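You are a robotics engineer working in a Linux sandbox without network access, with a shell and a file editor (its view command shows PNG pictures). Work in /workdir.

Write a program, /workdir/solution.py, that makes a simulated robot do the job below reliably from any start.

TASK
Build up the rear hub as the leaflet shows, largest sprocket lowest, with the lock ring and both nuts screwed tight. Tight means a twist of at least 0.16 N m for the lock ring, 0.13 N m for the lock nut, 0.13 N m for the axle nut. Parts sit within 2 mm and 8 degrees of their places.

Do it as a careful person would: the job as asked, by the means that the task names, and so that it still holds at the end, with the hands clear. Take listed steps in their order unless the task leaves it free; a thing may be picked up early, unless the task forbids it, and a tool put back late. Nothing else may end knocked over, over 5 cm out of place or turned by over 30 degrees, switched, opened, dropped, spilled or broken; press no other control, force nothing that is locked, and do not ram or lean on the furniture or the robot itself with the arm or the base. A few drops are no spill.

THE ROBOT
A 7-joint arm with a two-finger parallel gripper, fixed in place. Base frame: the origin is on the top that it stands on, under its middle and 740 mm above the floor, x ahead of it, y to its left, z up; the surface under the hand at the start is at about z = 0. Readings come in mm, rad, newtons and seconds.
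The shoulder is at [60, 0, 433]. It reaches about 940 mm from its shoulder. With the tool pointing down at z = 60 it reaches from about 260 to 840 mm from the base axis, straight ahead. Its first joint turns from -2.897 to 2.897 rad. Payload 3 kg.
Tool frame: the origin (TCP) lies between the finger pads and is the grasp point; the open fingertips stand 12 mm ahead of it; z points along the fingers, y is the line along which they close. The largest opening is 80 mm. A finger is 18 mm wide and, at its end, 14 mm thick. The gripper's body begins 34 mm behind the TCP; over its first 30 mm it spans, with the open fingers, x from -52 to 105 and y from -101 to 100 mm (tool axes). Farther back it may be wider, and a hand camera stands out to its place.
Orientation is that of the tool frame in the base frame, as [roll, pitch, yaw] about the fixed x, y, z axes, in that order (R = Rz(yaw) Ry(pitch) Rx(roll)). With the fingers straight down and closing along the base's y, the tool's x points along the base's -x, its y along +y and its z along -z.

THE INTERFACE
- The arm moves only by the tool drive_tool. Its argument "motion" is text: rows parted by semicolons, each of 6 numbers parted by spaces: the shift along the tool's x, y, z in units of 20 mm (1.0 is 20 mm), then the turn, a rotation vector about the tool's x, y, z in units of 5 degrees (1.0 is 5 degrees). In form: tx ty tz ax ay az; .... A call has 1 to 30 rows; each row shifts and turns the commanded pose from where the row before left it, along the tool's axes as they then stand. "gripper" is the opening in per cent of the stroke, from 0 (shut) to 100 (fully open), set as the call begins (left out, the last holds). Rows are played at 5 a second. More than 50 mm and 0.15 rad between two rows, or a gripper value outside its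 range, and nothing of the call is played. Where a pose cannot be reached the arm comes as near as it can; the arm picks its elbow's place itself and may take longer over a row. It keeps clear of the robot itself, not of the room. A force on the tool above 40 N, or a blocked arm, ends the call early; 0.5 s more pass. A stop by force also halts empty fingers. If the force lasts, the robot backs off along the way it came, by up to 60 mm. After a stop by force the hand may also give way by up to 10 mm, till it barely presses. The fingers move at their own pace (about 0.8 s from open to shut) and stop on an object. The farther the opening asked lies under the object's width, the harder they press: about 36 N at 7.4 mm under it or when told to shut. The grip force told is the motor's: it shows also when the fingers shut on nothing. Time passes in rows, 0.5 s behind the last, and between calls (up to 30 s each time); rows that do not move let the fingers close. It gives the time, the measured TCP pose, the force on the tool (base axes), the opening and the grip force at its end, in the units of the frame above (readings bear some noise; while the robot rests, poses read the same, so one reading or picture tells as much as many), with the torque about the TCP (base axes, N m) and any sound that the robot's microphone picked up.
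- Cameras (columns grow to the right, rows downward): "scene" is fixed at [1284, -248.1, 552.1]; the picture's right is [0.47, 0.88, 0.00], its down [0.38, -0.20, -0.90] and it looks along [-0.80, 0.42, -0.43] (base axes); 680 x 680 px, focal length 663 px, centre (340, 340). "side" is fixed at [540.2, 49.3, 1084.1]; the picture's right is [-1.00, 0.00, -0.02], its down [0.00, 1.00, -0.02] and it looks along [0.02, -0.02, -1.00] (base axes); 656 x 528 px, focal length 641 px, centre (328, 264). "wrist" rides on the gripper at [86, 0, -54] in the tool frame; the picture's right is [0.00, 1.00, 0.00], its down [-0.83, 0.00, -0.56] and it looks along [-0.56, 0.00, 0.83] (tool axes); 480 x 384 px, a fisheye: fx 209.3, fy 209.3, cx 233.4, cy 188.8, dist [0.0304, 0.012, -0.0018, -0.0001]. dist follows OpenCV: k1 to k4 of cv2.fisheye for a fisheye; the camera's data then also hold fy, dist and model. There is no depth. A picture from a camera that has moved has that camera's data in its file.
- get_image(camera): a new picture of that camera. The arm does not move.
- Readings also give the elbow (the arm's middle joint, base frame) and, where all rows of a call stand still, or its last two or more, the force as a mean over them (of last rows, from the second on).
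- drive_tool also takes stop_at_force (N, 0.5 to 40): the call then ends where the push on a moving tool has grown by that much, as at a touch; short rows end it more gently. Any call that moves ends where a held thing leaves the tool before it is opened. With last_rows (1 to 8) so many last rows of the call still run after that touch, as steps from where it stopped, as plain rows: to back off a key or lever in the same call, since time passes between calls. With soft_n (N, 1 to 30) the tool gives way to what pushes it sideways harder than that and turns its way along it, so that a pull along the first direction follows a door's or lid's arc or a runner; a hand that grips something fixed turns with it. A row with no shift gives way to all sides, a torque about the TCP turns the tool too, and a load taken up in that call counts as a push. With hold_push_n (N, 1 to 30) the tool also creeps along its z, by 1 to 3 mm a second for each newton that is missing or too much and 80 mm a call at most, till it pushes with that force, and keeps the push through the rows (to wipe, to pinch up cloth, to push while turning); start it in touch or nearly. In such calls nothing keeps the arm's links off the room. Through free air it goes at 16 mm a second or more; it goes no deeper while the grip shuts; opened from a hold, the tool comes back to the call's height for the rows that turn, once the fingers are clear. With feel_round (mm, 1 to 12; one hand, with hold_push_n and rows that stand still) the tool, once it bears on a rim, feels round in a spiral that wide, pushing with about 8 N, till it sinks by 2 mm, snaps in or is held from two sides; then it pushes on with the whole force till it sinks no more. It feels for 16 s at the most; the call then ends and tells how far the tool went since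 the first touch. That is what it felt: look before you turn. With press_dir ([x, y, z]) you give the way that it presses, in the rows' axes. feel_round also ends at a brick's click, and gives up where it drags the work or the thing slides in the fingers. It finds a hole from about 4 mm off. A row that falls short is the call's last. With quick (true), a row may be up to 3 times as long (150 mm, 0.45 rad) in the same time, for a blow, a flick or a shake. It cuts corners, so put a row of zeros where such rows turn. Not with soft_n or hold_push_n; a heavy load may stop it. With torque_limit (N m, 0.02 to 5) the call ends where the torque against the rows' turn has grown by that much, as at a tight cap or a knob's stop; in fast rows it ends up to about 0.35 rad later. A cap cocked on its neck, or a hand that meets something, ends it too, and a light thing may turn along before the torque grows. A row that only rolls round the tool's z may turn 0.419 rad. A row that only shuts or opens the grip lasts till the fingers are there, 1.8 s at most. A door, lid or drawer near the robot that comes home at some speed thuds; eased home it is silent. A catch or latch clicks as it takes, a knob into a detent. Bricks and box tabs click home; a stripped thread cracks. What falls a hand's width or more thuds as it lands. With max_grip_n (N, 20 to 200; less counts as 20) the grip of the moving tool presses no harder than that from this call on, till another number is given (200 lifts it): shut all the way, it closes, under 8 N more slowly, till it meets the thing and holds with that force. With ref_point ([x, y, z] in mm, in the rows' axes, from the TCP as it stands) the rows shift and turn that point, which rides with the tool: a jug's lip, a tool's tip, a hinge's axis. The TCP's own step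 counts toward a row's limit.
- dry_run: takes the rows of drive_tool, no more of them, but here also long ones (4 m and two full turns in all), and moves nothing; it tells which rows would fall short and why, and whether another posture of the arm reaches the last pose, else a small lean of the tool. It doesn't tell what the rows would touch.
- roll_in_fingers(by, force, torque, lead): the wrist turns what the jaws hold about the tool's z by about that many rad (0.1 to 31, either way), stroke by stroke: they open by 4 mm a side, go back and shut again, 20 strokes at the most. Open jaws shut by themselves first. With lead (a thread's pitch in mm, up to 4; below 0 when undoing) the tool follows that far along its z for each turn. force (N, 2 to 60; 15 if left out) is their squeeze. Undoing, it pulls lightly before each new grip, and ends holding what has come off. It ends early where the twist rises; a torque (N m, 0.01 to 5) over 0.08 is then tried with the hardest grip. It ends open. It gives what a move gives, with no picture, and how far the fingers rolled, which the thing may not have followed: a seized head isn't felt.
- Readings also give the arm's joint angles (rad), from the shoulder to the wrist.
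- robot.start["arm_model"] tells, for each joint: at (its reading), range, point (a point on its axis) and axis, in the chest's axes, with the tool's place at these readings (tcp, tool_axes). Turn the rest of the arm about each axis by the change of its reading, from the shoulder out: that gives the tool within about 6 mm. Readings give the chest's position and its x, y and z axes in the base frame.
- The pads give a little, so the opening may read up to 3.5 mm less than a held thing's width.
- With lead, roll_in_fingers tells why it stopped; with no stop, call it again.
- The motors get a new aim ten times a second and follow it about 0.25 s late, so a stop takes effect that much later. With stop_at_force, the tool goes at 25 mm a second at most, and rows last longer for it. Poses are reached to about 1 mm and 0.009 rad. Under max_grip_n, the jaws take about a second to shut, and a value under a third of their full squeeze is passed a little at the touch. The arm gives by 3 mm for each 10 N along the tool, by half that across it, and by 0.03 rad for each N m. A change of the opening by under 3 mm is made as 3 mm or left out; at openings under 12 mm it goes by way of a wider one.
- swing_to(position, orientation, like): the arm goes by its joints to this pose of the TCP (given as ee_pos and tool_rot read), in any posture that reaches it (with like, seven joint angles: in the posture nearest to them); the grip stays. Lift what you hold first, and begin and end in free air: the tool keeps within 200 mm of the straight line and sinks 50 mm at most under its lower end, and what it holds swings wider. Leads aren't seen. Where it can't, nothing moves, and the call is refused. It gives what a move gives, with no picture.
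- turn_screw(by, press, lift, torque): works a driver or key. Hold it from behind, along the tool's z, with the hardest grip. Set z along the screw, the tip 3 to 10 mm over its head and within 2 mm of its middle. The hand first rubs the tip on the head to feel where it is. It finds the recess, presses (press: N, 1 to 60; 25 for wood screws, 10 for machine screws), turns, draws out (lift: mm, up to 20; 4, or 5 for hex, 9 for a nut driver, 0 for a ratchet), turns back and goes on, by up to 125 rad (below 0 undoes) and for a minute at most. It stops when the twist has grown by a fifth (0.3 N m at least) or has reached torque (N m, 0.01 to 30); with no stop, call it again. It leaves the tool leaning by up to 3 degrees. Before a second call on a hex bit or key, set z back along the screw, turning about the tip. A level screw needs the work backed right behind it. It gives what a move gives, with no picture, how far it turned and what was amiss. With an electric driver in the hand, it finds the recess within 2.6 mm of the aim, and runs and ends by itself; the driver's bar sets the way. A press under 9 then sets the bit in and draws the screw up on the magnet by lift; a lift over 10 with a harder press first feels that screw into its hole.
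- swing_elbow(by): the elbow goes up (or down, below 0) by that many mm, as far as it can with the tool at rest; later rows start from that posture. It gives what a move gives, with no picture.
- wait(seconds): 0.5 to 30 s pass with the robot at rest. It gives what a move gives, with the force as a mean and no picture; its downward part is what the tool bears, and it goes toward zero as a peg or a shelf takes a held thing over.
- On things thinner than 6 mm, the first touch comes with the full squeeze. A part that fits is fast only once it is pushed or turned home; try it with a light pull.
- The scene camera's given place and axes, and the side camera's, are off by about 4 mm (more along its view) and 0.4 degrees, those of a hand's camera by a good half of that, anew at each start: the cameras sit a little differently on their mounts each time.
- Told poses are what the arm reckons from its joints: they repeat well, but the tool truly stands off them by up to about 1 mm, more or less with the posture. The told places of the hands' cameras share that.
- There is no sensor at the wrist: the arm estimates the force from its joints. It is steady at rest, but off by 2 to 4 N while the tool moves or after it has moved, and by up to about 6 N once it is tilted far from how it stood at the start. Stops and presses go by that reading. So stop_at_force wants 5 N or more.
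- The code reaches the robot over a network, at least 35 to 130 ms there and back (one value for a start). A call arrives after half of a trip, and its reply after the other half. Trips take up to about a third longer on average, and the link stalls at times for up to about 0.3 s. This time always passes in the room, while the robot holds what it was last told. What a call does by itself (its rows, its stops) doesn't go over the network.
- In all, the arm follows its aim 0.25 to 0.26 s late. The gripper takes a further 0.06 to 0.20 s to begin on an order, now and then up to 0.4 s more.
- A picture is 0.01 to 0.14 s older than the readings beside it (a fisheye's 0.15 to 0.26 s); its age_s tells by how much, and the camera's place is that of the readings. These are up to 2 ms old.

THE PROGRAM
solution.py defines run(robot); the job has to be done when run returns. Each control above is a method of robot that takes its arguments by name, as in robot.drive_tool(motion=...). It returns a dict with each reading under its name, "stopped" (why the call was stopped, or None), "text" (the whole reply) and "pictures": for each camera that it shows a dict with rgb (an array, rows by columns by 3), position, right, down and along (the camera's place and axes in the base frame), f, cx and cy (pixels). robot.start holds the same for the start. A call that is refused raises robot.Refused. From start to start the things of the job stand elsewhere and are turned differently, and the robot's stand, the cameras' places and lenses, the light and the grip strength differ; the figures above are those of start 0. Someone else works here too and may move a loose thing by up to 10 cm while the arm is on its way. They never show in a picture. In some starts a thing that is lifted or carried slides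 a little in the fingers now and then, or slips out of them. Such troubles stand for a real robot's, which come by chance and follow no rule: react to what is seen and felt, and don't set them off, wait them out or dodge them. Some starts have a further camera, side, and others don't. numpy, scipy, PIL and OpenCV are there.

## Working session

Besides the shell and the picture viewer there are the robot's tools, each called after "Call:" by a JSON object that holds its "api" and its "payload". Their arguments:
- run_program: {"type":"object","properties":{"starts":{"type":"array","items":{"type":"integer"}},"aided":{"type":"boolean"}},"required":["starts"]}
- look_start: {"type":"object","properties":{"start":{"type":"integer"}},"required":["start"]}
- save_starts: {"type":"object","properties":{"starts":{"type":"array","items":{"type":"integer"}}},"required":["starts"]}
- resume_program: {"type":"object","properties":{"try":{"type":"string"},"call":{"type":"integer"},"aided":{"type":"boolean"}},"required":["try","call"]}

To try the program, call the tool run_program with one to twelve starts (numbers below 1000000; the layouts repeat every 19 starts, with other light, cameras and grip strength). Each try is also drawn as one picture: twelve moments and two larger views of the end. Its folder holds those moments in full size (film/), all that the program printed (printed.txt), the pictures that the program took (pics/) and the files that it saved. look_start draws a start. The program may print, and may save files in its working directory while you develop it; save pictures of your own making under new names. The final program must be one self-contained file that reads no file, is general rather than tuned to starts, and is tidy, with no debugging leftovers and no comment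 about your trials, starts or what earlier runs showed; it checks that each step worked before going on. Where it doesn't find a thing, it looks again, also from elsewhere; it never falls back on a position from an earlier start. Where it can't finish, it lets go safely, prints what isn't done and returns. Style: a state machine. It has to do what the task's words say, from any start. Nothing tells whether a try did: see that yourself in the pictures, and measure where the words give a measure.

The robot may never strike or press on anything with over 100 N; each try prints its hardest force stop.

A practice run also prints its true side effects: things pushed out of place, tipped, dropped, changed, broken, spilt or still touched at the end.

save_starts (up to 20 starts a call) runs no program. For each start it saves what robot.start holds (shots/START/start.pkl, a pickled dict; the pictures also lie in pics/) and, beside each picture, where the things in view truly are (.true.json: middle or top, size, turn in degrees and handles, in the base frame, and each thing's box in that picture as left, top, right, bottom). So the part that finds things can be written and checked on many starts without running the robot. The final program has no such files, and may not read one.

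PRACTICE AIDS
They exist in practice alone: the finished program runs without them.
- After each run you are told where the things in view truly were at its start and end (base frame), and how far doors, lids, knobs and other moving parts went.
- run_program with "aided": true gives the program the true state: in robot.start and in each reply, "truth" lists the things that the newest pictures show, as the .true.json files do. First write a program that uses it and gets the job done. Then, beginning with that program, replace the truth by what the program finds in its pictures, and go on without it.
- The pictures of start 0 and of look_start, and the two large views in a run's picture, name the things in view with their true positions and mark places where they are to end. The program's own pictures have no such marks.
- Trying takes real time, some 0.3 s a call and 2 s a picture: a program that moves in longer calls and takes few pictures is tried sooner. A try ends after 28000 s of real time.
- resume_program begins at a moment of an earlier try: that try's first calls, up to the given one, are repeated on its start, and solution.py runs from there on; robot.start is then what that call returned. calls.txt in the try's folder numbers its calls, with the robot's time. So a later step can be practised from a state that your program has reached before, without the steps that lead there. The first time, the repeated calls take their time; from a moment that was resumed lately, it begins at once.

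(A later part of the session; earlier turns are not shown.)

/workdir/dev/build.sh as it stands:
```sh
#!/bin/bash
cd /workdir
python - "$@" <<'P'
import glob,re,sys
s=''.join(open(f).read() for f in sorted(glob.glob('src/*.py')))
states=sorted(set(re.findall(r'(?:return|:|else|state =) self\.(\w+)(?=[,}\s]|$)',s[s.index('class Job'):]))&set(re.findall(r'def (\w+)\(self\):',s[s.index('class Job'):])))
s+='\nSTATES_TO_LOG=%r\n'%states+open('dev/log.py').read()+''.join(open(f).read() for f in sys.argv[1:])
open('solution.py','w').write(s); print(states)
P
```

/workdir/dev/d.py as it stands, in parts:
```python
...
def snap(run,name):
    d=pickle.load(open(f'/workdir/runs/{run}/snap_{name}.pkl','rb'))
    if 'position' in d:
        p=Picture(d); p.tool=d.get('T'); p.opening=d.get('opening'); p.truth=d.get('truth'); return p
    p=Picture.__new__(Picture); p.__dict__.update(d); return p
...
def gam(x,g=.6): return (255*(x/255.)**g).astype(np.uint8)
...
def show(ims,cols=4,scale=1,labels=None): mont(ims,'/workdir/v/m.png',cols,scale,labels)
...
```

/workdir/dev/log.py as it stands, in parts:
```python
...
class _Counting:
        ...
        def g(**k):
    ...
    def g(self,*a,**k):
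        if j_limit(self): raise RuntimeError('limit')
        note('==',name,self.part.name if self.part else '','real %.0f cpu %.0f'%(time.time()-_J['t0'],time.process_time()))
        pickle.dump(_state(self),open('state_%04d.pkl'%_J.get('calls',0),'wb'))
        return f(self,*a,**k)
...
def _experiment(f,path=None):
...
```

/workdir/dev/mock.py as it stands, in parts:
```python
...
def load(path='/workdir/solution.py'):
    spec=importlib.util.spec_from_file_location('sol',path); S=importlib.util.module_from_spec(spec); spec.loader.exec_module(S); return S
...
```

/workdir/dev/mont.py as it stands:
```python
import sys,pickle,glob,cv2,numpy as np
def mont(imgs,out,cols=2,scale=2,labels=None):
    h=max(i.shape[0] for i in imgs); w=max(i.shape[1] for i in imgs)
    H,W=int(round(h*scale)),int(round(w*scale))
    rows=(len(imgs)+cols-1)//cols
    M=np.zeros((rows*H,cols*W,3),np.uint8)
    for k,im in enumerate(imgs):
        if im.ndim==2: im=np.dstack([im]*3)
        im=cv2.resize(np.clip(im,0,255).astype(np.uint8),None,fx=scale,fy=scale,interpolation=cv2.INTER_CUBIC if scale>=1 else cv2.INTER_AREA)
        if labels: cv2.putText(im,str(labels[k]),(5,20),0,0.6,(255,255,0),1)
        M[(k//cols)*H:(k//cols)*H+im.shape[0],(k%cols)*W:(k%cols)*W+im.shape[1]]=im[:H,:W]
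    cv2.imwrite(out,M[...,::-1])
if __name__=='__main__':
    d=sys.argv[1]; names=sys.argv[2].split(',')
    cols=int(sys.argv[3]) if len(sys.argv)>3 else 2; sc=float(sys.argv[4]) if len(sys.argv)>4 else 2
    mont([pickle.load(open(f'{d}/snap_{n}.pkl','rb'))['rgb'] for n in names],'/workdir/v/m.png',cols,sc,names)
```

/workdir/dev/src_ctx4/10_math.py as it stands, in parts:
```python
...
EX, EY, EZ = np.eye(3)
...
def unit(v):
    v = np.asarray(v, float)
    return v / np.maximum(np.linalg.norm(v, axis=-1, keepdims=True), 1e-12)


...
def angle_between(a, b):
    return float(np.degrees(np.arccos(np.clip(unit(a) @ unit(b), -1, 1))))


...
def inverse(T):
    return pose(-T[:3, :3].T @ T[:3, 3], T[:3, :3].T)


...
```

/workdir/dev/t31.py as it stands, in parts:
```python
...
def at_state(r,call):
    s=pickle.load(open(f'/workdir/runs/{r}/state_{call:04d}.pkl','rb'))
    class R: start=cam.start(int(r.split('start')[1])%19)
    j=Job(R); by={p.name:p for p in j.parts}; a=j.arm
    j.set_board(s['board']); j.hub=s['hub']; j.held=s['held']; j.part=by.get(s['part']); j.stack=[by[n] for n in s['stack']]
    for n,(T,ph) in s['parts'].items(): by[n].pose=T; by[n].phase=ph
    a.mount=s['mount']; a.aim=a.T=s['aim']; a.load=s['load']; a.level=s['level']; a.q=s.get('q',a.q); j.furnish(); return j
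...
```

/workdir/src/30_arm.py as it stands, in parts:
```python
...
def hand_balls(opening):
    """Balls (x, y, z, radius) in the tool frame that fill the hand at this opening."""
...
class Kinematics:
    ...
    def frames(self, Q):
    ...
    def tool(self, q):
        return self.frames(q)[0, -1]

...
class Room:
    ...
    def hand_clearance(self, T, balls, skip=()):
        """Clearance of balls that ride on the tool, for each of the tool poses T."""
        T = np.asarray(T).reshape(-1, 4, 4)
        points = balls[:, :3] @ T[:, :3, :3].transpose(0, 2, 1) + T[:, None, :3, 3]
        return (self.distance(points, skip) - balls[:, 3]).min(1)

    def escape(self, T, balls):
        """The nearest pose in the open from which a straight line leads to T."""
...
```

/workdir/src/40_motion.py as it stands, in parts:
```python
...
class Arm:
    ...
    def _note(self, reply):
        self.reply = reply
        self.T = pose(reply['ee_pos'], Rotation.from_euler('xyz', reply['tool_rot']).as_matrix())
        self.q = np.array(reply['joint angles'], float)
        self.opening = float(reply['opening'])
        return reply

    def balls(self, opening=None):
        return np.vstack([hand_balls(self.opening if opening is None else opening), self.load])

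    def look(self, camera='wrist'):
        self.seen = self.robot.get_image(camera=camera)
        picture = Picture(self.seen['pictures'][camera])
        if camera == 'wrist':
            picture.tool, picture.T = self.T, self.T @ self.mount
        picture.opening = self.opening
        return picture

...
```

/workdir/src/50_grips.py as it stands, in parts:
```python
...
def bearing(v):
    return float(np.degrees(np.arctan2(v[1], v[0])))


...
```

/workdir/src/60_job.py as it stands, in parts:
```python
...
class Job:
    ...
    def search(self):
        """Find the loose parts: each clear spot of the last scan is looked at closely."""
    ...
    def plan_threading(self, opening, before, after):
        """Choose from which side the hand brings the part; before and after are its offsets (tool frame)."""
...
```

View /workdir/v/m.png

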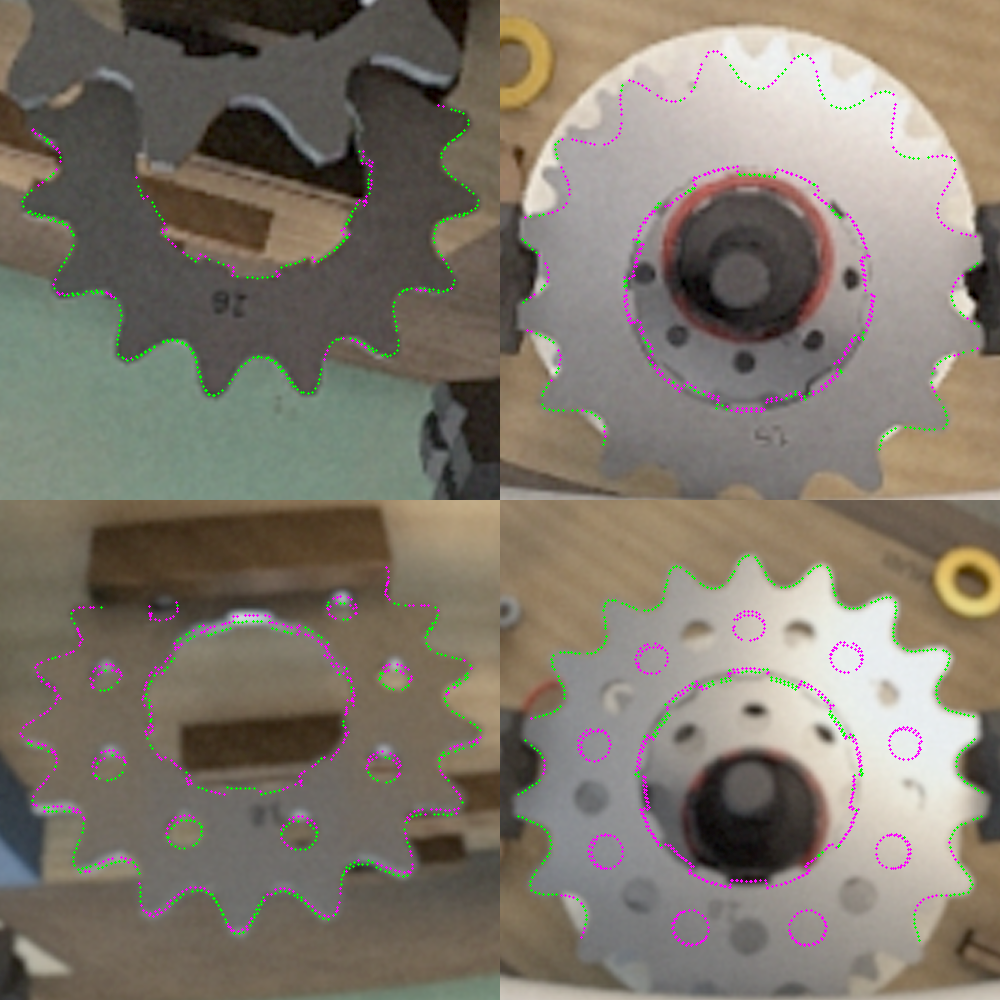

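```bash
cd /workdir; sed -n 250,264p runs/020_start72/calls.txt | cut -c1-260; sed -n 300,314p runs/020_start71/calls.txt | cut -c1-200; echo; for s in 57 58 61 63 65 68 70 71 72 74 75; do echo -n "$s: "; python - $s <<'E'
import re,sys
L=open(f'/workdir/runs/020_start{sys.argv[1]}/log.txt').read().split('\n'); out=[]; cur=None; seen=set()
for l in L:
    m=re.search(r'== (thread_\w+) (.*) real',l)
    if m: cur=m.group(2)
    m=re.search(r'TRUE-guess \[(.*?)\] z (\d+) yaw (\S+) \(guess (\S+)\) tilt (\d+)',l)
    if m and cur and cur not in seen and int(m.group(2))>200:
        seen.add(cur); d=[float(x) for x in m.group(1).split()]; dy=(float(m.group(3))-float(m.group(4))+180)%360-180
        out.append('%s:%.1f/%d/t%s'%(cur[:2] if cur[0]!='s' else cur[2]+cur[-1],(d[0]**2+d[1]**2)**.5,round(dy),m.group(5)))
print(' '.join(out))
E
done
```

```text
250 353.1 s drive_tool
251 353.1 s get_image
252 355.0 s drive_tool
253 356.8 s drive_tool
254 358.1 s drive_tool
255 359.5 s drive_tool
256 360.8 s drive_tool
257 363.1 s swing_to
258 365.0 s swing_to
259 366.9 s swing_to
260 368.3 s swing_to
261 369.3 s drive_tool
262 369.3 s get_image
263 370.5 s drive_tool
264 370.6 s get_image
300 440.3 s drive_tool
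301 440.4 s get_image
302 442.4 s drive_tool
303 443.8 s drive_tool
304 445.2 s drive_tool
305 448.2 s swing_to
306 450.1 s swing_to
307 452.6 s swing_to
308 455.3 s swing_to
309 457.2 s swing_to
310 459.1 s swing_to
311 460.3 s swing_to
312 461.4 s drive_tool
313 461.4 s get_image
314 462.7 s drive_tool

57: od:0.6/0/t0 28:0.7/0/t0 a1:0.4/0/t1 24:0.2/0/t0 a2:1.1/0/t0 21:0.4/-1/t0 a3:0.4/-1/t0 18:0.3/-10/t1 a4:0.3/0/t0 16:0.5/0/t0 a5:0.8/0/t0 14:0.6/-1/t0 a6:0.6/0/t0 12:0.2/0/t0
58: od:0.3/0/t0 28:1.2/0/t0 a1:0.9/0/t3 24:1.7/0/t0 a2:0.5/0/t0 21:1.3/0/t0 a3:0.4/0/t1 18:0.6/0/t1 a4:0.8/0/t0 16:1.3/-2/t3 a5:0.8/0/t0 14:0.5/0/t0 a6:3.3/-10/t1 12:1.3/2/t0
61: od:0.9/0/t0 28:0.4/0/t0 a1:0.7/0/t1 24:0.5/0/t0 a2:0.9/0/t0 21:0.3/0/t0 a3:0.8/0/t1 18:0.5/0/t1 a4:1.7/0/t0 16:0.9/0/t0 a5:0.5/0/t1 14:1.1/1/t0 a6:1.2/0/t1 12:0.7/1/t0
63: od:0.6/0/t0 28:0.6/0/t0 a1:0.8/0/t1 24:0.4/0/t0 a2:0.4/0/t0 21:0.6/0/t0 a3:0.1/0/t1 18:0.4/0/t0 a4:0.5/0/t0 16:0.4/0/t1 a5:0.6/0/t1 14:0.7/1/t0 a6:0.9/0/t1 12:0.7/0/t1
65: od:1.4/0/t0 28:0.6/0/t0 a1:0.2/0/t0 24:0.6/0/t0 a2:0.5/0/t0 21:0.5/1/t0 a3:0.6/0/t0 18:0.4/1/t0 a4:0.2/0/t0 16:0.8/0/t0 a5:0.6/0/t0 14:0.3/0/t1 a6:0.7/0/t0 12:0.7/2/t2
68: od:0.3/0/t0 28:0.4/0/t0 a1:0.2/1/t4 24:0.3/0/t0 a2:0.4/0/t0 21:0.5/0/t0 a3:0.5/0/t1 18:0.4/0/t0 a4:0.6/0/t1 16:0.9/0/t76
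70: od:0.3/0/t0 28:0.4/0/t0 a1:0.5/0/t0 24:0.6/0/t0 a2:0.6/1/t0 21:0.3/0/t0 a3:1.5/0/t0 18:1.0/0/t0 a4:1.1/0/t0 16:1.0/0/t76
71: od:1.6/0/t0 28:2.2/0/t0 a1:1.3/0/t1 24:1.9/-1/t0 a2:0.5/0/t1 21:1.4/0/t0 a3:1.9/0/t0 18:0.3/-1/t0 a4:1.6/0/t4 16:0.7/20/t1
72: od:0.4/0/t0 28:1.1/0/t0 a1:0.6/0/t0 24:1.3/0/t0 a2:0.9/0/t1 21:1.1/0/t0 a3:0.7/0/t1 18:0.9/-19/t0
74: od:0.1/0/t0 28:0.9/0/t0 a1:0.7/0/t1 24:0.9/0/t0 a2:0.8/0/t0 21:0.7/0/t0 a3:0.3/0/t1 18:0.2/0/t0 a4:0.3/0/t0 16:0.9/0/t1 a5:0.1/0/t0 14:1.1/-1/t1 a6:0.2/0/t1 12:0.7/0/t1
75: od:0.6/0/t0 28:0.2/0/t0 a1:0.4/0/t0 24:1.2/0/t0 a2:1.0/3/t0 21:0.7/0/t0 a3:0.5/0/t1 18:0.4/-13/t1 a4:0.5/0/t0 16:0.6/0/t0 a5:0.2/0/t0 14:0.3/-1/t1 a6:1.5/6/t1 12:1.7/0/t1
```

```bash
cd /workdir; cat > dev/t42.py <<'E'
exec(open('/workdir/dev/t31.py').read().split("if __name__=='__main__':\n    ims")[0])
run=sys.argv[1]
for d in sorted(glob.glob(f'/workdir/runs/{run}_*')):
    r=os.path.basename(d); L=open(d+'/log.txt').read().split('\n'); g=None; seen=set(); out=[]
    for i,l in enumerate(L):
        m=re.search(r'gripped ([\d.]+) ([\d.]+)',l)
        if m: g=m.groups()
        m=re.search(r' c(\d+) == thread_ring (\d\d) tooth',l)
        if m and m.group(2) not in seen:
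            seen.add(m.group(2)); s=pickle.load(open(d+'/state_%04d.pkl'%int(m.group(1)),'rb')); G=inverse(s['held'])
            dy='?'
            for l2 in L[i:i+6]:
                k=re.search(r'z 2\d\d yaw (\S+) \(guess (\S+)\)',l2)
                if k: dy='%d'%round((float(k.group(1))-float(k.group(2))+180)%360-180); break
            out.append('%s op%s F%s lean%.0f ar%.0f d%s'%(m.group(2),g[0][:4],g[1][:2],angle_between(G[:3,2],-EZ),bearing(-G[:3,2]),dy))
    print(r[9:],' | '.join(out))
E
python dev/t42.py 020
```

```text
57 18 op75.2 F41 lean65 ar80 d-10 | 16 op67.0 F42 lean50 ar101 d0 | 14 op59.1 F41 lean65 ar77 d-1 | 12 op51.2 F42 lean65 ar75 d0
58 18 op75.3 F24 lean65 ar80 d0 | 16 op67.2 F25 lean50 ar101 d-2 | 14 op59.4 F25 lean65 ar77 d0 | 12 op51.3 F25 lean60 ar75 d2
61 18 op75.5 F22 lean70 ar80 d0 | 16 op67.3 F22 lean75 ar79 d0 | 14 op59.2 F22 lean65 ar77 d1 | 12 op51.4 F23 lean70 ar75 d1
63 18 op75.0 F43 lean70 ar80 d0 | 16 op67.0 F43 lean55 ar101 d0 | 14 op59.1 F43 lean65 ar77 d1 | 12 op51.1 F43 lean70 ar75 d0
64 
65 18 op75.2 F35 lean70 ar80 d1 | 16 op67.0 F35 lean75 ar79 d0 | 14 op59.0 F36 lean65 ar76 d0 | 12 op51.1 F35 lean70 ar75 d2
68 18 op75.1 F39 lean70 ar80 d0 | 16 op67.0 F40 lean75 ar79 d?
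70 18 op75.3 F30 lean70 ar80 d0 | 16 op67.2 F29 lean75 ar79 d?
71 18 op75.0 F43 lean65 ar80 d-1 | 16 op67.1 F44 lean50 ar101 d20
72 18 op75.2 F26 lean65 ar80 d-19
74 18 op75.1 F37 lean65 ar80 d0 | 16 op67.2 F36 lean55 ar101 d0 | 14 op59.1 F36 lean65 ar77 d-1 | 12 op51.3 F37 lean70 ar76 d0
75 18 op75.2 F29 lean65 ar80 d-13 | 16 op67.3 F28 lean50 ar101 d0 | 14 op59.3 F29 lean65 ar78 d-1 | 12 op51.3 F28 lean65 ar75 d0
```

```bash
cd /workdir; cat > dev/t43.py <<'E'
exec(open('/workdir/dev/t31.py').read().split("if __name__=='__main__':\n    ims")[0])
def note(*a): pass
for r,c in (('020_start72',255),('020_start71',304),('020_start75',None),('020_start57',None)):
    if c is None: c=int(re.search(r' c(\d+) == thread_ring 18',open(f'/workdir/runs/{r}/log.txt').read()).group(1))
    j=at_state(r,c); a=j.arm; a.opening=2*j.part.radius-2
    n=[int(x) for x in re.findall(r' c(\d+) +pic (\d+)',open(f'/workdir/runs/{r}/log.txt').read()) if int(x[0])>c for x in x[1:]][0]
    p=snap(r,n); print(r,'from',a.q,'to',p.q, 'tcp',a.aim[:3,3],p.tool[:3,3])
    print('   ',[l.split()[-1][:5]+' '+l.split()[1] for l in open(f'/workdir/runs/{r}/calls.txt').read().split('\n')[c-1:c+8]])
    out=j.room.escape(a.aim,a.balls()); print('   escape',out[:3,3]-a.aim[:3,3], 'clear', j.room.hand_clearance(a.aim,a.load), j.room.hand_clearance(out,a.load))
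    Q=np.linspace(a.q,p.q,12); F=a.kin.frames(Q)[:,7]; print('   direct load clearance',j.room.hand_clearance(F,a.load).round(), F[:,2,3].round())
E
python dev/t43.py
```

```text
020_start72 from [-0.4   0.38  0.3   2.69  0.96  0.38 -2.61] to [ 0.64  0.33  0.    2.42 -1.29  1.22 -0.41] tcp [390.84  -5.63 101.16] [490.4 126.2 223.5]
    ['drive 359.5', 'drive 360.8', 'swing 363.1', 'swing 365.0', 'swing 366.9', 'swing 368.3', 'drive 369.3', 'get_i 369.3', 'drive 370.5']
   escape [ 0.   -5.14  3.09] clear [32.75] [35.83]
   direct load clearance [33. 40. 35. 41. 50. 56. 59. 47. 26. 16. 22. 14.] [101. 105. 109. 113. 117. 122. 129. 139. 152. 170. 194. 223.]
020_start71 from [-1.66  0.73  0.89  2.92  0.78  0.15 -3.27] to [ 0.55  0.33  0.    2.29 -0.93  1.13 -0.55] tcp [295.09 -38.86  89.89] [507.2 132.4 224.8]
    ['drive 445.2', 'swing 448.2', 'swing 450.1', 'swing 452.6', 'swing 455.3', 'swing 457.2', 'swing 459.1', 'swing 460.3', 'drive 461.4']
   escape [0. 0. 0.] clear [27.11] [27.11]
   direct load clearance [28. 23. 27. 23. 20. 25. 30. 42. 31. -5.  2. 19.] [ 90.  84.  80.  77.  77.  79.  86.  98. 116. 143. 179. 225.]
020_start75 from [-0.52  0.4   0.4   2.69  0.89  0.35 -2.56] to [ 0.58  0.33  0.07  2.42 -1.3   1.24 -0.41] tcp [391.08  -5.12 100.7 ] [491.9 125.4 223.8]
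    ['drive 387.8', 'drive 389.1', 'swing 390.9', 'swing 392.8', 'swing 395.2', 'swing 396.4', 'drive 397.4', 'get_i 397.5', 'drive 398.7']
   escape [ 0.   -5.14  3.09] clear [32.79] [35.87]
   direct load clearance [33. 40. 35. 42. 49. 55. 60. 48. 26. 15. 22. 15.] [101. 105. 109. 112. 116. 121. 128. 137. 151. 169. 194. 224.]
020_start57 from [-0.38  0.39  0.28  2.68  0.95  0.4  -2.61] to [ 0.57  0.32  0.07  2.43 -1.31  1.23 -0.41] tcp [390.22  -5.65 100.48] [489.6 125.9 223.6]
    ['drive 356.5', 'drive 357.9', 'swing 359.7', 'swing 361.8', 'swing 363.9', 'swing 365.2', 'drive 366.2', 'get_i 366.4', 'drive 367.6']
   escape [ 1.32 -5.93 12.61] clear [32.35] [44.95]
   direct load clearance [31. 41. 37. 44. 50. 57. 60. 48. 27. 17. 22. 15.] [ 99. 104. 109. 113. 118. 123. 131. 140. 154. 172. 195. 224.]
```

```bash
cd /workdir; cat > dev/x6.py <<'E'
def _x(j):
    a=j.arm; f=a.robot.swing_to
    class R:
        def __getattr__(s,n): return getattr(rob,n)
        def swing_to(s,**k):
            q0=a.q.copy(); d=f(**k); a._note(d); like=np.array(k['like'])
            F=a.kin.frames(np.linspace(q0,a.q,25))[:,7]
            note('swing like',like,'got-like',a.q-like,'op',a.opening,'tcp',a.T[:3,3],'clear hand',j.room.hand_clearance(F,hand_balls(a.opening)).min(),'load',j.room.hand_clearance(F,a.load).min())
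            a.look(); return d
    rob=a.robot; a.robot=R()
    part=j.part; opening=min(80,2*part.radius+8)
    back=j.held[:3,:3]@unit(inverse(j.held)[:3,:3]@-EZ*(1,1,0))
    a.look()
    j.plan_threading(opening,55*back,0*back); a.look()
run=_experiment(_x,'/workdir/runs/020_start72/state_0255.pkl')
E
python - <<'E'
import os
if not os.path.exists('/workdir/shots/72'): os.symlink('/workdir/shots/15','/workdir/shots/72')
E
dev/build.sh dev/x6.py >/dev/null; ls shots | head -30 | tr '\n' ' '
```

```text
0 1 10 1000 1001 1002 1003 11 12 13 14 15 16 17 18 19 2 20 21 22 23 24 25 26 27 28 3 38 4 5 
```

Call:
{"api": "resume_program", "payload": {"try": "020_start72", "call": 255, "aided": true}}

```text
start 72: the program ran to its end; ended at 369 s after 12 calls; force stops 0; side effects: hub cog18 is still touched; picture: runs/021_start72/film.png
truly, at the start (base frame, mm): spoke guard middle [345.0, 170.0, 71.0], turned 0.0 degrees; twenty-eight tooth sprocket middle [315.0, 120.0, 67.0], turned 0.0 degrees; sprocket spacer middle [630.0, 153.0, 27.0], turned 0.0 degrees; twenty-four tooth sprocket middle [380.0, 73.0, 59.0], turned 0.0 degrees; sprocket spacer middle [705.0, 153.0, 27.0], turned 0.0 degrees; twenty-one tooth sprocket middle [295.0, 33.0, 53.0], turned 0.0 degrees; sprocket spacer middle [780.0, 153.0, 27.0], turned 0.0 degrees; eighteen tooth sprocket middle [390.0, -3.0, 47.0], turned 0.0 degrees; sprocket spacer middle [630.0, 78.0, 27.0], turned 0.0 degrees; sixteen tooth sprocket middle [295.0, -35.0, 43.0], turned 0.0 degrees; sprocket spacer middle [705.0, 78.0, 27.0], turned 0.0 degrees; fourteen tooth sprocket middle [390.0, -70.0, 39.0], turned 0.0 degrees; sprocket spacer middle [780.0, 78.0, 27.0], turned 0.0 degrees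; twelve tooth sprocket middle [305.0, -85.0, 35.0], turned 0.0 degrees; dust seal middle [863.0, 189.0, 4.0], turned 3.0 degrees; axle sleeve middle [697.0, 48.0, 15.0], turned -121.0 degrees
truly, at the end (base frame, mm): spoke guard middle [520.0, 75.0, 128.0], turned 40.0 degrees; twenty-eight tooth sprocket middle [520.0, 75.0, 130.0], turned 40.0 degrees; sprocket spacer middle [520.0, 75.0, 132.0], turned 0.0 degrees; twenty-four tooth sprocket middle [520.0, 75.0, 135.0], turned 80.0 degrees; sprocket spacer middle [520.0, 75.0, 137.0], turned 0.0 degrees; twenty-one tooth sprocket middle [520.0, 75.0, 140.0], turned 81.0 degrees; sprocket spacer middle [520.0, 75.0, 142.0], turned 1.0 degrees; eighteen tooth sprocket middle [492.0, 123.0, 221.0], turned 20.0 degrees; sprocket spacer middle [630.0, 78.0, 27.0], turned 0.0 degrees; sixteen tooth sprocket middle [295.0, -35.0, 43.0], turned 0.0 degrees; sprocket spacer middle [705.0, 78.0, 27.0], turned 0.0 degrees; fourteen tooth sprocket middle [390.0, -70.0, 39.0], turned 0.0 degrees; sprocket spacer middle [780.0, 78.0, 27.0], turned 0.0 degrees; twelve tooth sprocket middle [305.0, -85.0, 35.0], turned 0.0 degrees; dust seal middle [863.0, 189.0, 4.0], turned 3.0 degrees; axle sleeve middle [697.0, 48.0, 15.0], turned -121.0 degrees
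```

```bash
cd /workdir; rm shots/72; cut -c1-250 runs/021_start72/log.txt; python - <<'E'
exec(open('/workdir/dev/d.py').read())
ps=[snap('021_start72',n) for n in range(1,6)]
for p in ps:
    t=[t for t in p.truth if 'eighteen' in t['name']]; print(t and {k:t[0][k] for k in ('centre','yaw','tilt')})
show([gam(p.rgb,.8) for p in ps],3)
E
```

```text
 358.4 c1   pic 1 wrist TRUE-guess [ 0.72  0.54 -0.19] z 97 yaw 0 (guess 0.3) tilt 90 db [0. 0. 0.] 
 362.2 c3 swing like [-0.36 -0.23  0.19  2.8   0.62  0.85 -2.22] got-like [ 0.03  0.   -0.03 -0.   -0.   -0.    0.  ] op 75.20 tcp [391.   -9.8 264.2] clear hand 26.97 load 35.69 
 362.2 c4   pic 2 wrist TRUE-guess [0.31 0.82 0.21] z 261 yaw 0 (guess 0.1) tilt 90 db [-0.39 -0.14 -0.31] 
 364.2 c5 swing like [ 0.06 -0.16  0.2   2.64 -0.26  1.1  -1.5 ] got-like [ 0.    0.   -0.01 -0.    0.    0.   -0.  ] op 75.20 tcp [388.6  44.8 286.1] clear hand 68.18 load 109.68 
 364.2 c6   pic 3 wrist TRUE-guess [-0.67  0.92 -1.13] z 282 yaw 9 (guess 23.2) tilt 55 db [-0.3  -0.24 -0.07] 
 366.2 c7 swing like [ 0.49 -0.09  0.21  2.47 -1.14  1.36 -0.77] got-like [-0.05  0.    0.05  0.   -0.   -0.    0.  ] op 75.20 tcp [484.  137.4 389.1] clear hand 71.67 load 102.77 
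 366.2 c8   pic 4 wrist TRUE-guess [ 0.26 -0.45 -1.15] z 387 yaw 21 (guess 40.4) tilt 1 db [ 0.11  0.21 -0.05] 
 367.7 c9 swing like [ 0.51  0.31  0.17  2.42 -1.29  1.28 -0.42] got-like [-0.01  0.    0.01 -0.   -0.    0.   -0.  ] op 75.20 tcp [484.3 137.1 229.5] clear hand 63.31 load 28.15 
 367.7 c10   pic 5 wrist TRUE-guess [-0.04 -0.15 -1.54] z 227 yaw 20 (guess 40.3) tilt 0 db [-0.19  0.17  0.11] 
 368.7 c12   pic 6 wrist TRUE-guess [-0.23  0.16 -1.54] z 221 yaw 20 (guess 40.2) tilt 0 db [-0.21  0.15  0.21] 
{'centre': [390.0, -3.0, 97.0], 'yaw': 0.0, 'tilt': 90}
{'centre': [391.0, -8.0, 261.0], 'yaw': 0.0, 'tilt': 90}
{'centre': [387.0, 44.0, 282.0], 'yaw': 9.0, 'tilt': 55}
{'centre': [486.0, 134.0, 387.0], 'yaw': 21.0, 'tilt': 1}
{'centre': [486.0, 134.0, 227.0], 'yaw': 20.0, 'tilt': 0}
```

View /workdir/v/m.png

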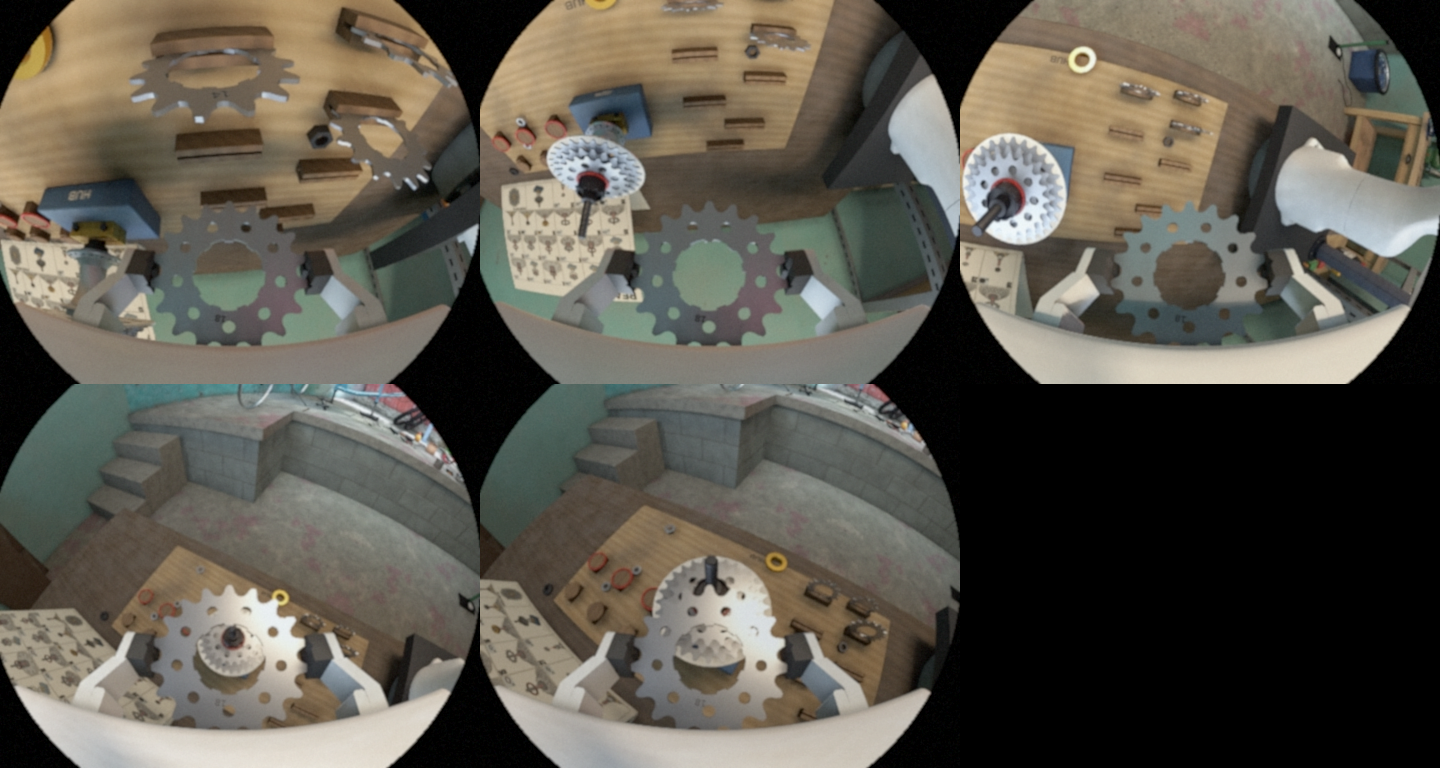

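```bash
cd /workdir; cut -c1-220 runs/020_start64/log.txt | tail -22; echo ======; n=$(grep -n "== fetch lock nut" runs/020_start74/log.txt | head -1 | cut -d: -f1); tail -n +$n runs/020_start74/log.txt | grep -v "settle\|   other\| flat \|  pic" | head -60 | cut -c1-190
```

```text
  11.8 c11   pic 5 wrist  db [0.13 0.01 0.54] 
  11.8 c11 calibration x[-2.57 -2.59  0.05  0.22  0.24  0.09  4.4  -0.24 -0.03 -0.03] err[0.04 0.04 0.2  0.23 0.35 0.17 0.2  0.03 0.13 0.19] score 0.49 sup 2330  #2
  11.8 c11 leaflet x[ 3.33  7.75 -1.87  0.57] err[0.15 0.22 0.09 0.19] score 0.77 sup 313  #3
  11.8 c11 == next_part  real 17 cpu 6 
  11.8 c11 == fetch spoke guard real 17 cpu 6 
  11.8 c11 == pinch_plate spoke guard real 17 cpu 6 
  23.6 c17   pic 6 wrist TRUE-guess [-0.01 -0.34 -0.05] z 71 yaw 135 (guess 135.3) tilt 90 db [0.2  0.02 0.73] 
  25.4 c19   pic 7 wrist TRUE-guess [-0.01 -0.34 -0.05] z 71 yaw 135 (guess 135.3) tilt 90 db [-0.05 -0.09  0.34] 
  25.4 c19 spoke guard x[ 0.07 -0.25 -0.92 -0.03 -0.14 -0.18] err[0.08 0.07 0.05 0.07 0.07 0.19] score 0.54 sup 586  #4
  28.6 c21 settle [-0.16 -0.06 -0.1 ] 0.19 
  30.0 c22 gripped 1.70 32.50 [-0.01  0.16 56.  ] 
  30.0 c23     drive_tool stopped in row 5: the held thing left the tool; the commanded pose is now the measured one []  
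  31.6 c23 TROUBLE the arm was stopped: stopped in row 5: the held thing left the tool; the commanded pose is now the measured one 
  31.6 c23 == recover spoke guard real 32 cpu 6 
  34.7 c26 == locate spoke guard real 33 cpu 6 
  36.8 c28   pic 8 wrist TRUE-guess [-40.01 -34.34 -56.05] z 15 yaw 137 (guess 135.3) tilt 13 db [0.68 0.03 0.35] 
  36.8 c28 spoke guard x[-0.67 -4.97  4.25 -0.71  2.3   0.29] err[0.23 0.66 0.42 0.4  0.36 0.5 ] score 0.10 sup 51  #5
  36.8 c28 == finish spoke guard real 36 cpu 7 
  36.8 c29   pic 9 wrist TRUE-guess [  17.45 -224.99 -113.05] z 15 yaw 137 (guess 135.3) tilt 13 db [ 0.58 -0.07  0.45] 
  36.8 c30   pic 10 scene TRUE-guess [  17.45 -224.99 -113.05] z 15 yaw 137 (guess 135.3) tilt 13 
  40.3 c33   pic 11 wrist TRUE-guess [  17.45 -224.99 -113.05] z 15 yaw 137 (guess 135.3) tilt 13 db [-0.07 -0.13  0.4 ] 
  40.3 c34   pic 12 scene TRUE-guess [  17.45 -224.99 -113.05] z 15 yaw 137 (guess 135.3) tilt 13 
======
1117.5 c638 == fetch lock nut real 1473 cpu 223 
1117.5 c638 == take_upright lock nut real 1473 cpu 223 
1117.5 c638 == take_slanted lock nut real 1473 cpu 223 
1137.2 c646 lock nut x[-0.08 -1.1  -0.07  0.    0.   -1.29] err[0.12 0.11 0.12 0.01 0.01 1.38] score 0.72 sup 131  #207
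1143.6 c650 gripped 16.20 37.90 [7.26 0.18 9.44] 
1145.2 c651 == stand_up lock nut real 1504 cpu 233 
1149.3 c654 set down False [-0.22 -0.37 -0.07] 
1155.5 c660 FOUND lock nut 0.71 
1155.5 c660 shade 0.18 
1155.5 c660 == fetch lock nut real 1519 cpu 240 
1155.5 c660 == take_upright lock nut real 1519 cpu 240 
1155.5 c660 == take_slanted lock nut real 1519 cpu 240 
1173.8 c665 lock nut x[ 0.71 -0.01 -0.71 -0.    0.    1.6 ] err[0.14 0.12 0.13 0.01 0.01 1.57] score 0.67 sup 105  #210
1178.3 c668 gripped 16.20 36.50 [ 7.12 -0.32  9.88] 
1179.7 c669 == stand_up lock nut real 1544 cpu 248 
1184.0 c672 set down False [-0.58 -0.61  0.19] 
1190.1 c678 FOUND lock nut 0.70 
1190.1 c678 shade 0.18 
1190.1 c678 == fetch lock nut real 1556 cpu 253 
1190.1 c678 == take_upright lock nut real 1556 cpu 253 
1190.1 c678 == take_slanted lock nut real 1556 cpu 253 
1207.9 c683 lock nut x[-0.34  0.35  0.22 -0.    0.   -1.67] err[0.13 0.11 0.13 0.01 0.01 1.48] score 0.71 sup 115  #213
1212.4 c686 gripped 16.20 37.00 [ 6.67 -0.06  9.27] 
1214.0 c687 == stand_up lock nut real 1577 cpu 262 
1217.9 c690 set down False [-0.57 -0.94 -0.58] 
1223.9 c696 FOUND lock nut 0.68 
1223.9 c696 shade 0.18 
1223.9 c696 == fetch lock nut real 1590 cpu 268 
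1223.9 c696 == take_upright lock nut real 1590 cpu 268 
1223.9 c696 == take_slanted lock nut real 1590 cpu 268 
1240.6 c701 lock nut x[-0.06  0.28 -0.56 -0.    0.   -1.71] err[0.13 0.11 0.13 0.01 0.01 1.54] score 0.71 sup 112  #216
1248.6 c706 gripped 16.20 37.10 [ 7.01 -0.06  9.43] 
1250.0 c707 == stand_up lock nut real 1613 cpu 275 
1253.8 c710 set down False [-0.65 -1.19 -0.76] 
1259.7 c716 FOUND lock nut 0.66 
1259.7 c716 shade 0.18 
1259.7 c716 == fetch lock nut real 1626 cpu 280 
1259.7 c716 == take_upright lock nut real 1626 cpu 280 
1259.7 c716 == take_slanted lock nut real 1626 cpu 280 
1277.6 c721 lock nut x[-0.24  0.18 -0.39 -0.    0.   -1.22] err[0.13 0.11 0.13 0.01 0.01 1.51] score 0.72 sup 114  #219
1287.6 c727 gripped 16.20 36.90 [7.59 0.32 9.2 ] 
1289.2 c728 == stand_up lock nut real 1658 cpu 289 
1293.1 c731 set down False [ 0.01 -1.11 -0.49] 
1299.1 c737 FOUND lock nut 0.66 
1299.1 c737 shade 0.18 
1299.1 c737 TROUBLE the lock nut does not stand where it was put 
1299.1 c737 == recover lock nut real 1672 cpu 295 
1307.0 c740 == locate lock nut real 1675 cpu 295 
1307.0 c740 == search lock nut real 1675 cpu 295 
1311.1 c744 FOUND axle nut 0.73 
1311.1 c744 shade 0.17 
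1311.1 c744 == search lock nut real 1683 cpu 300 
1311.1 c744 == fetch lock nut real 1683 cpu 300 
1311.1 c744 == take_upright lock nut real 1683 cpu 300 
1311.1 c744 == take_slanted lock nut real 1683 cpu 300 
1329.9 c749 lock nut x[ 0.07  0.22 -0.4  -0.    0.   -0.15] err[0.14 0.11 0.13 0.01 0.01 1.51] score 0.71 sup 112  #224
1340.0 c755 gripped 16.20 36.60 [ 6.99 -0.04  9.48] 
1341.6 c756 == stand_up lock nut real 1712 cpu 308 
1345.5 c759 set down False [-0.8  -1.96 -0.6 ] 
1351.8 c765 FOUND lock nut 0.68 
```

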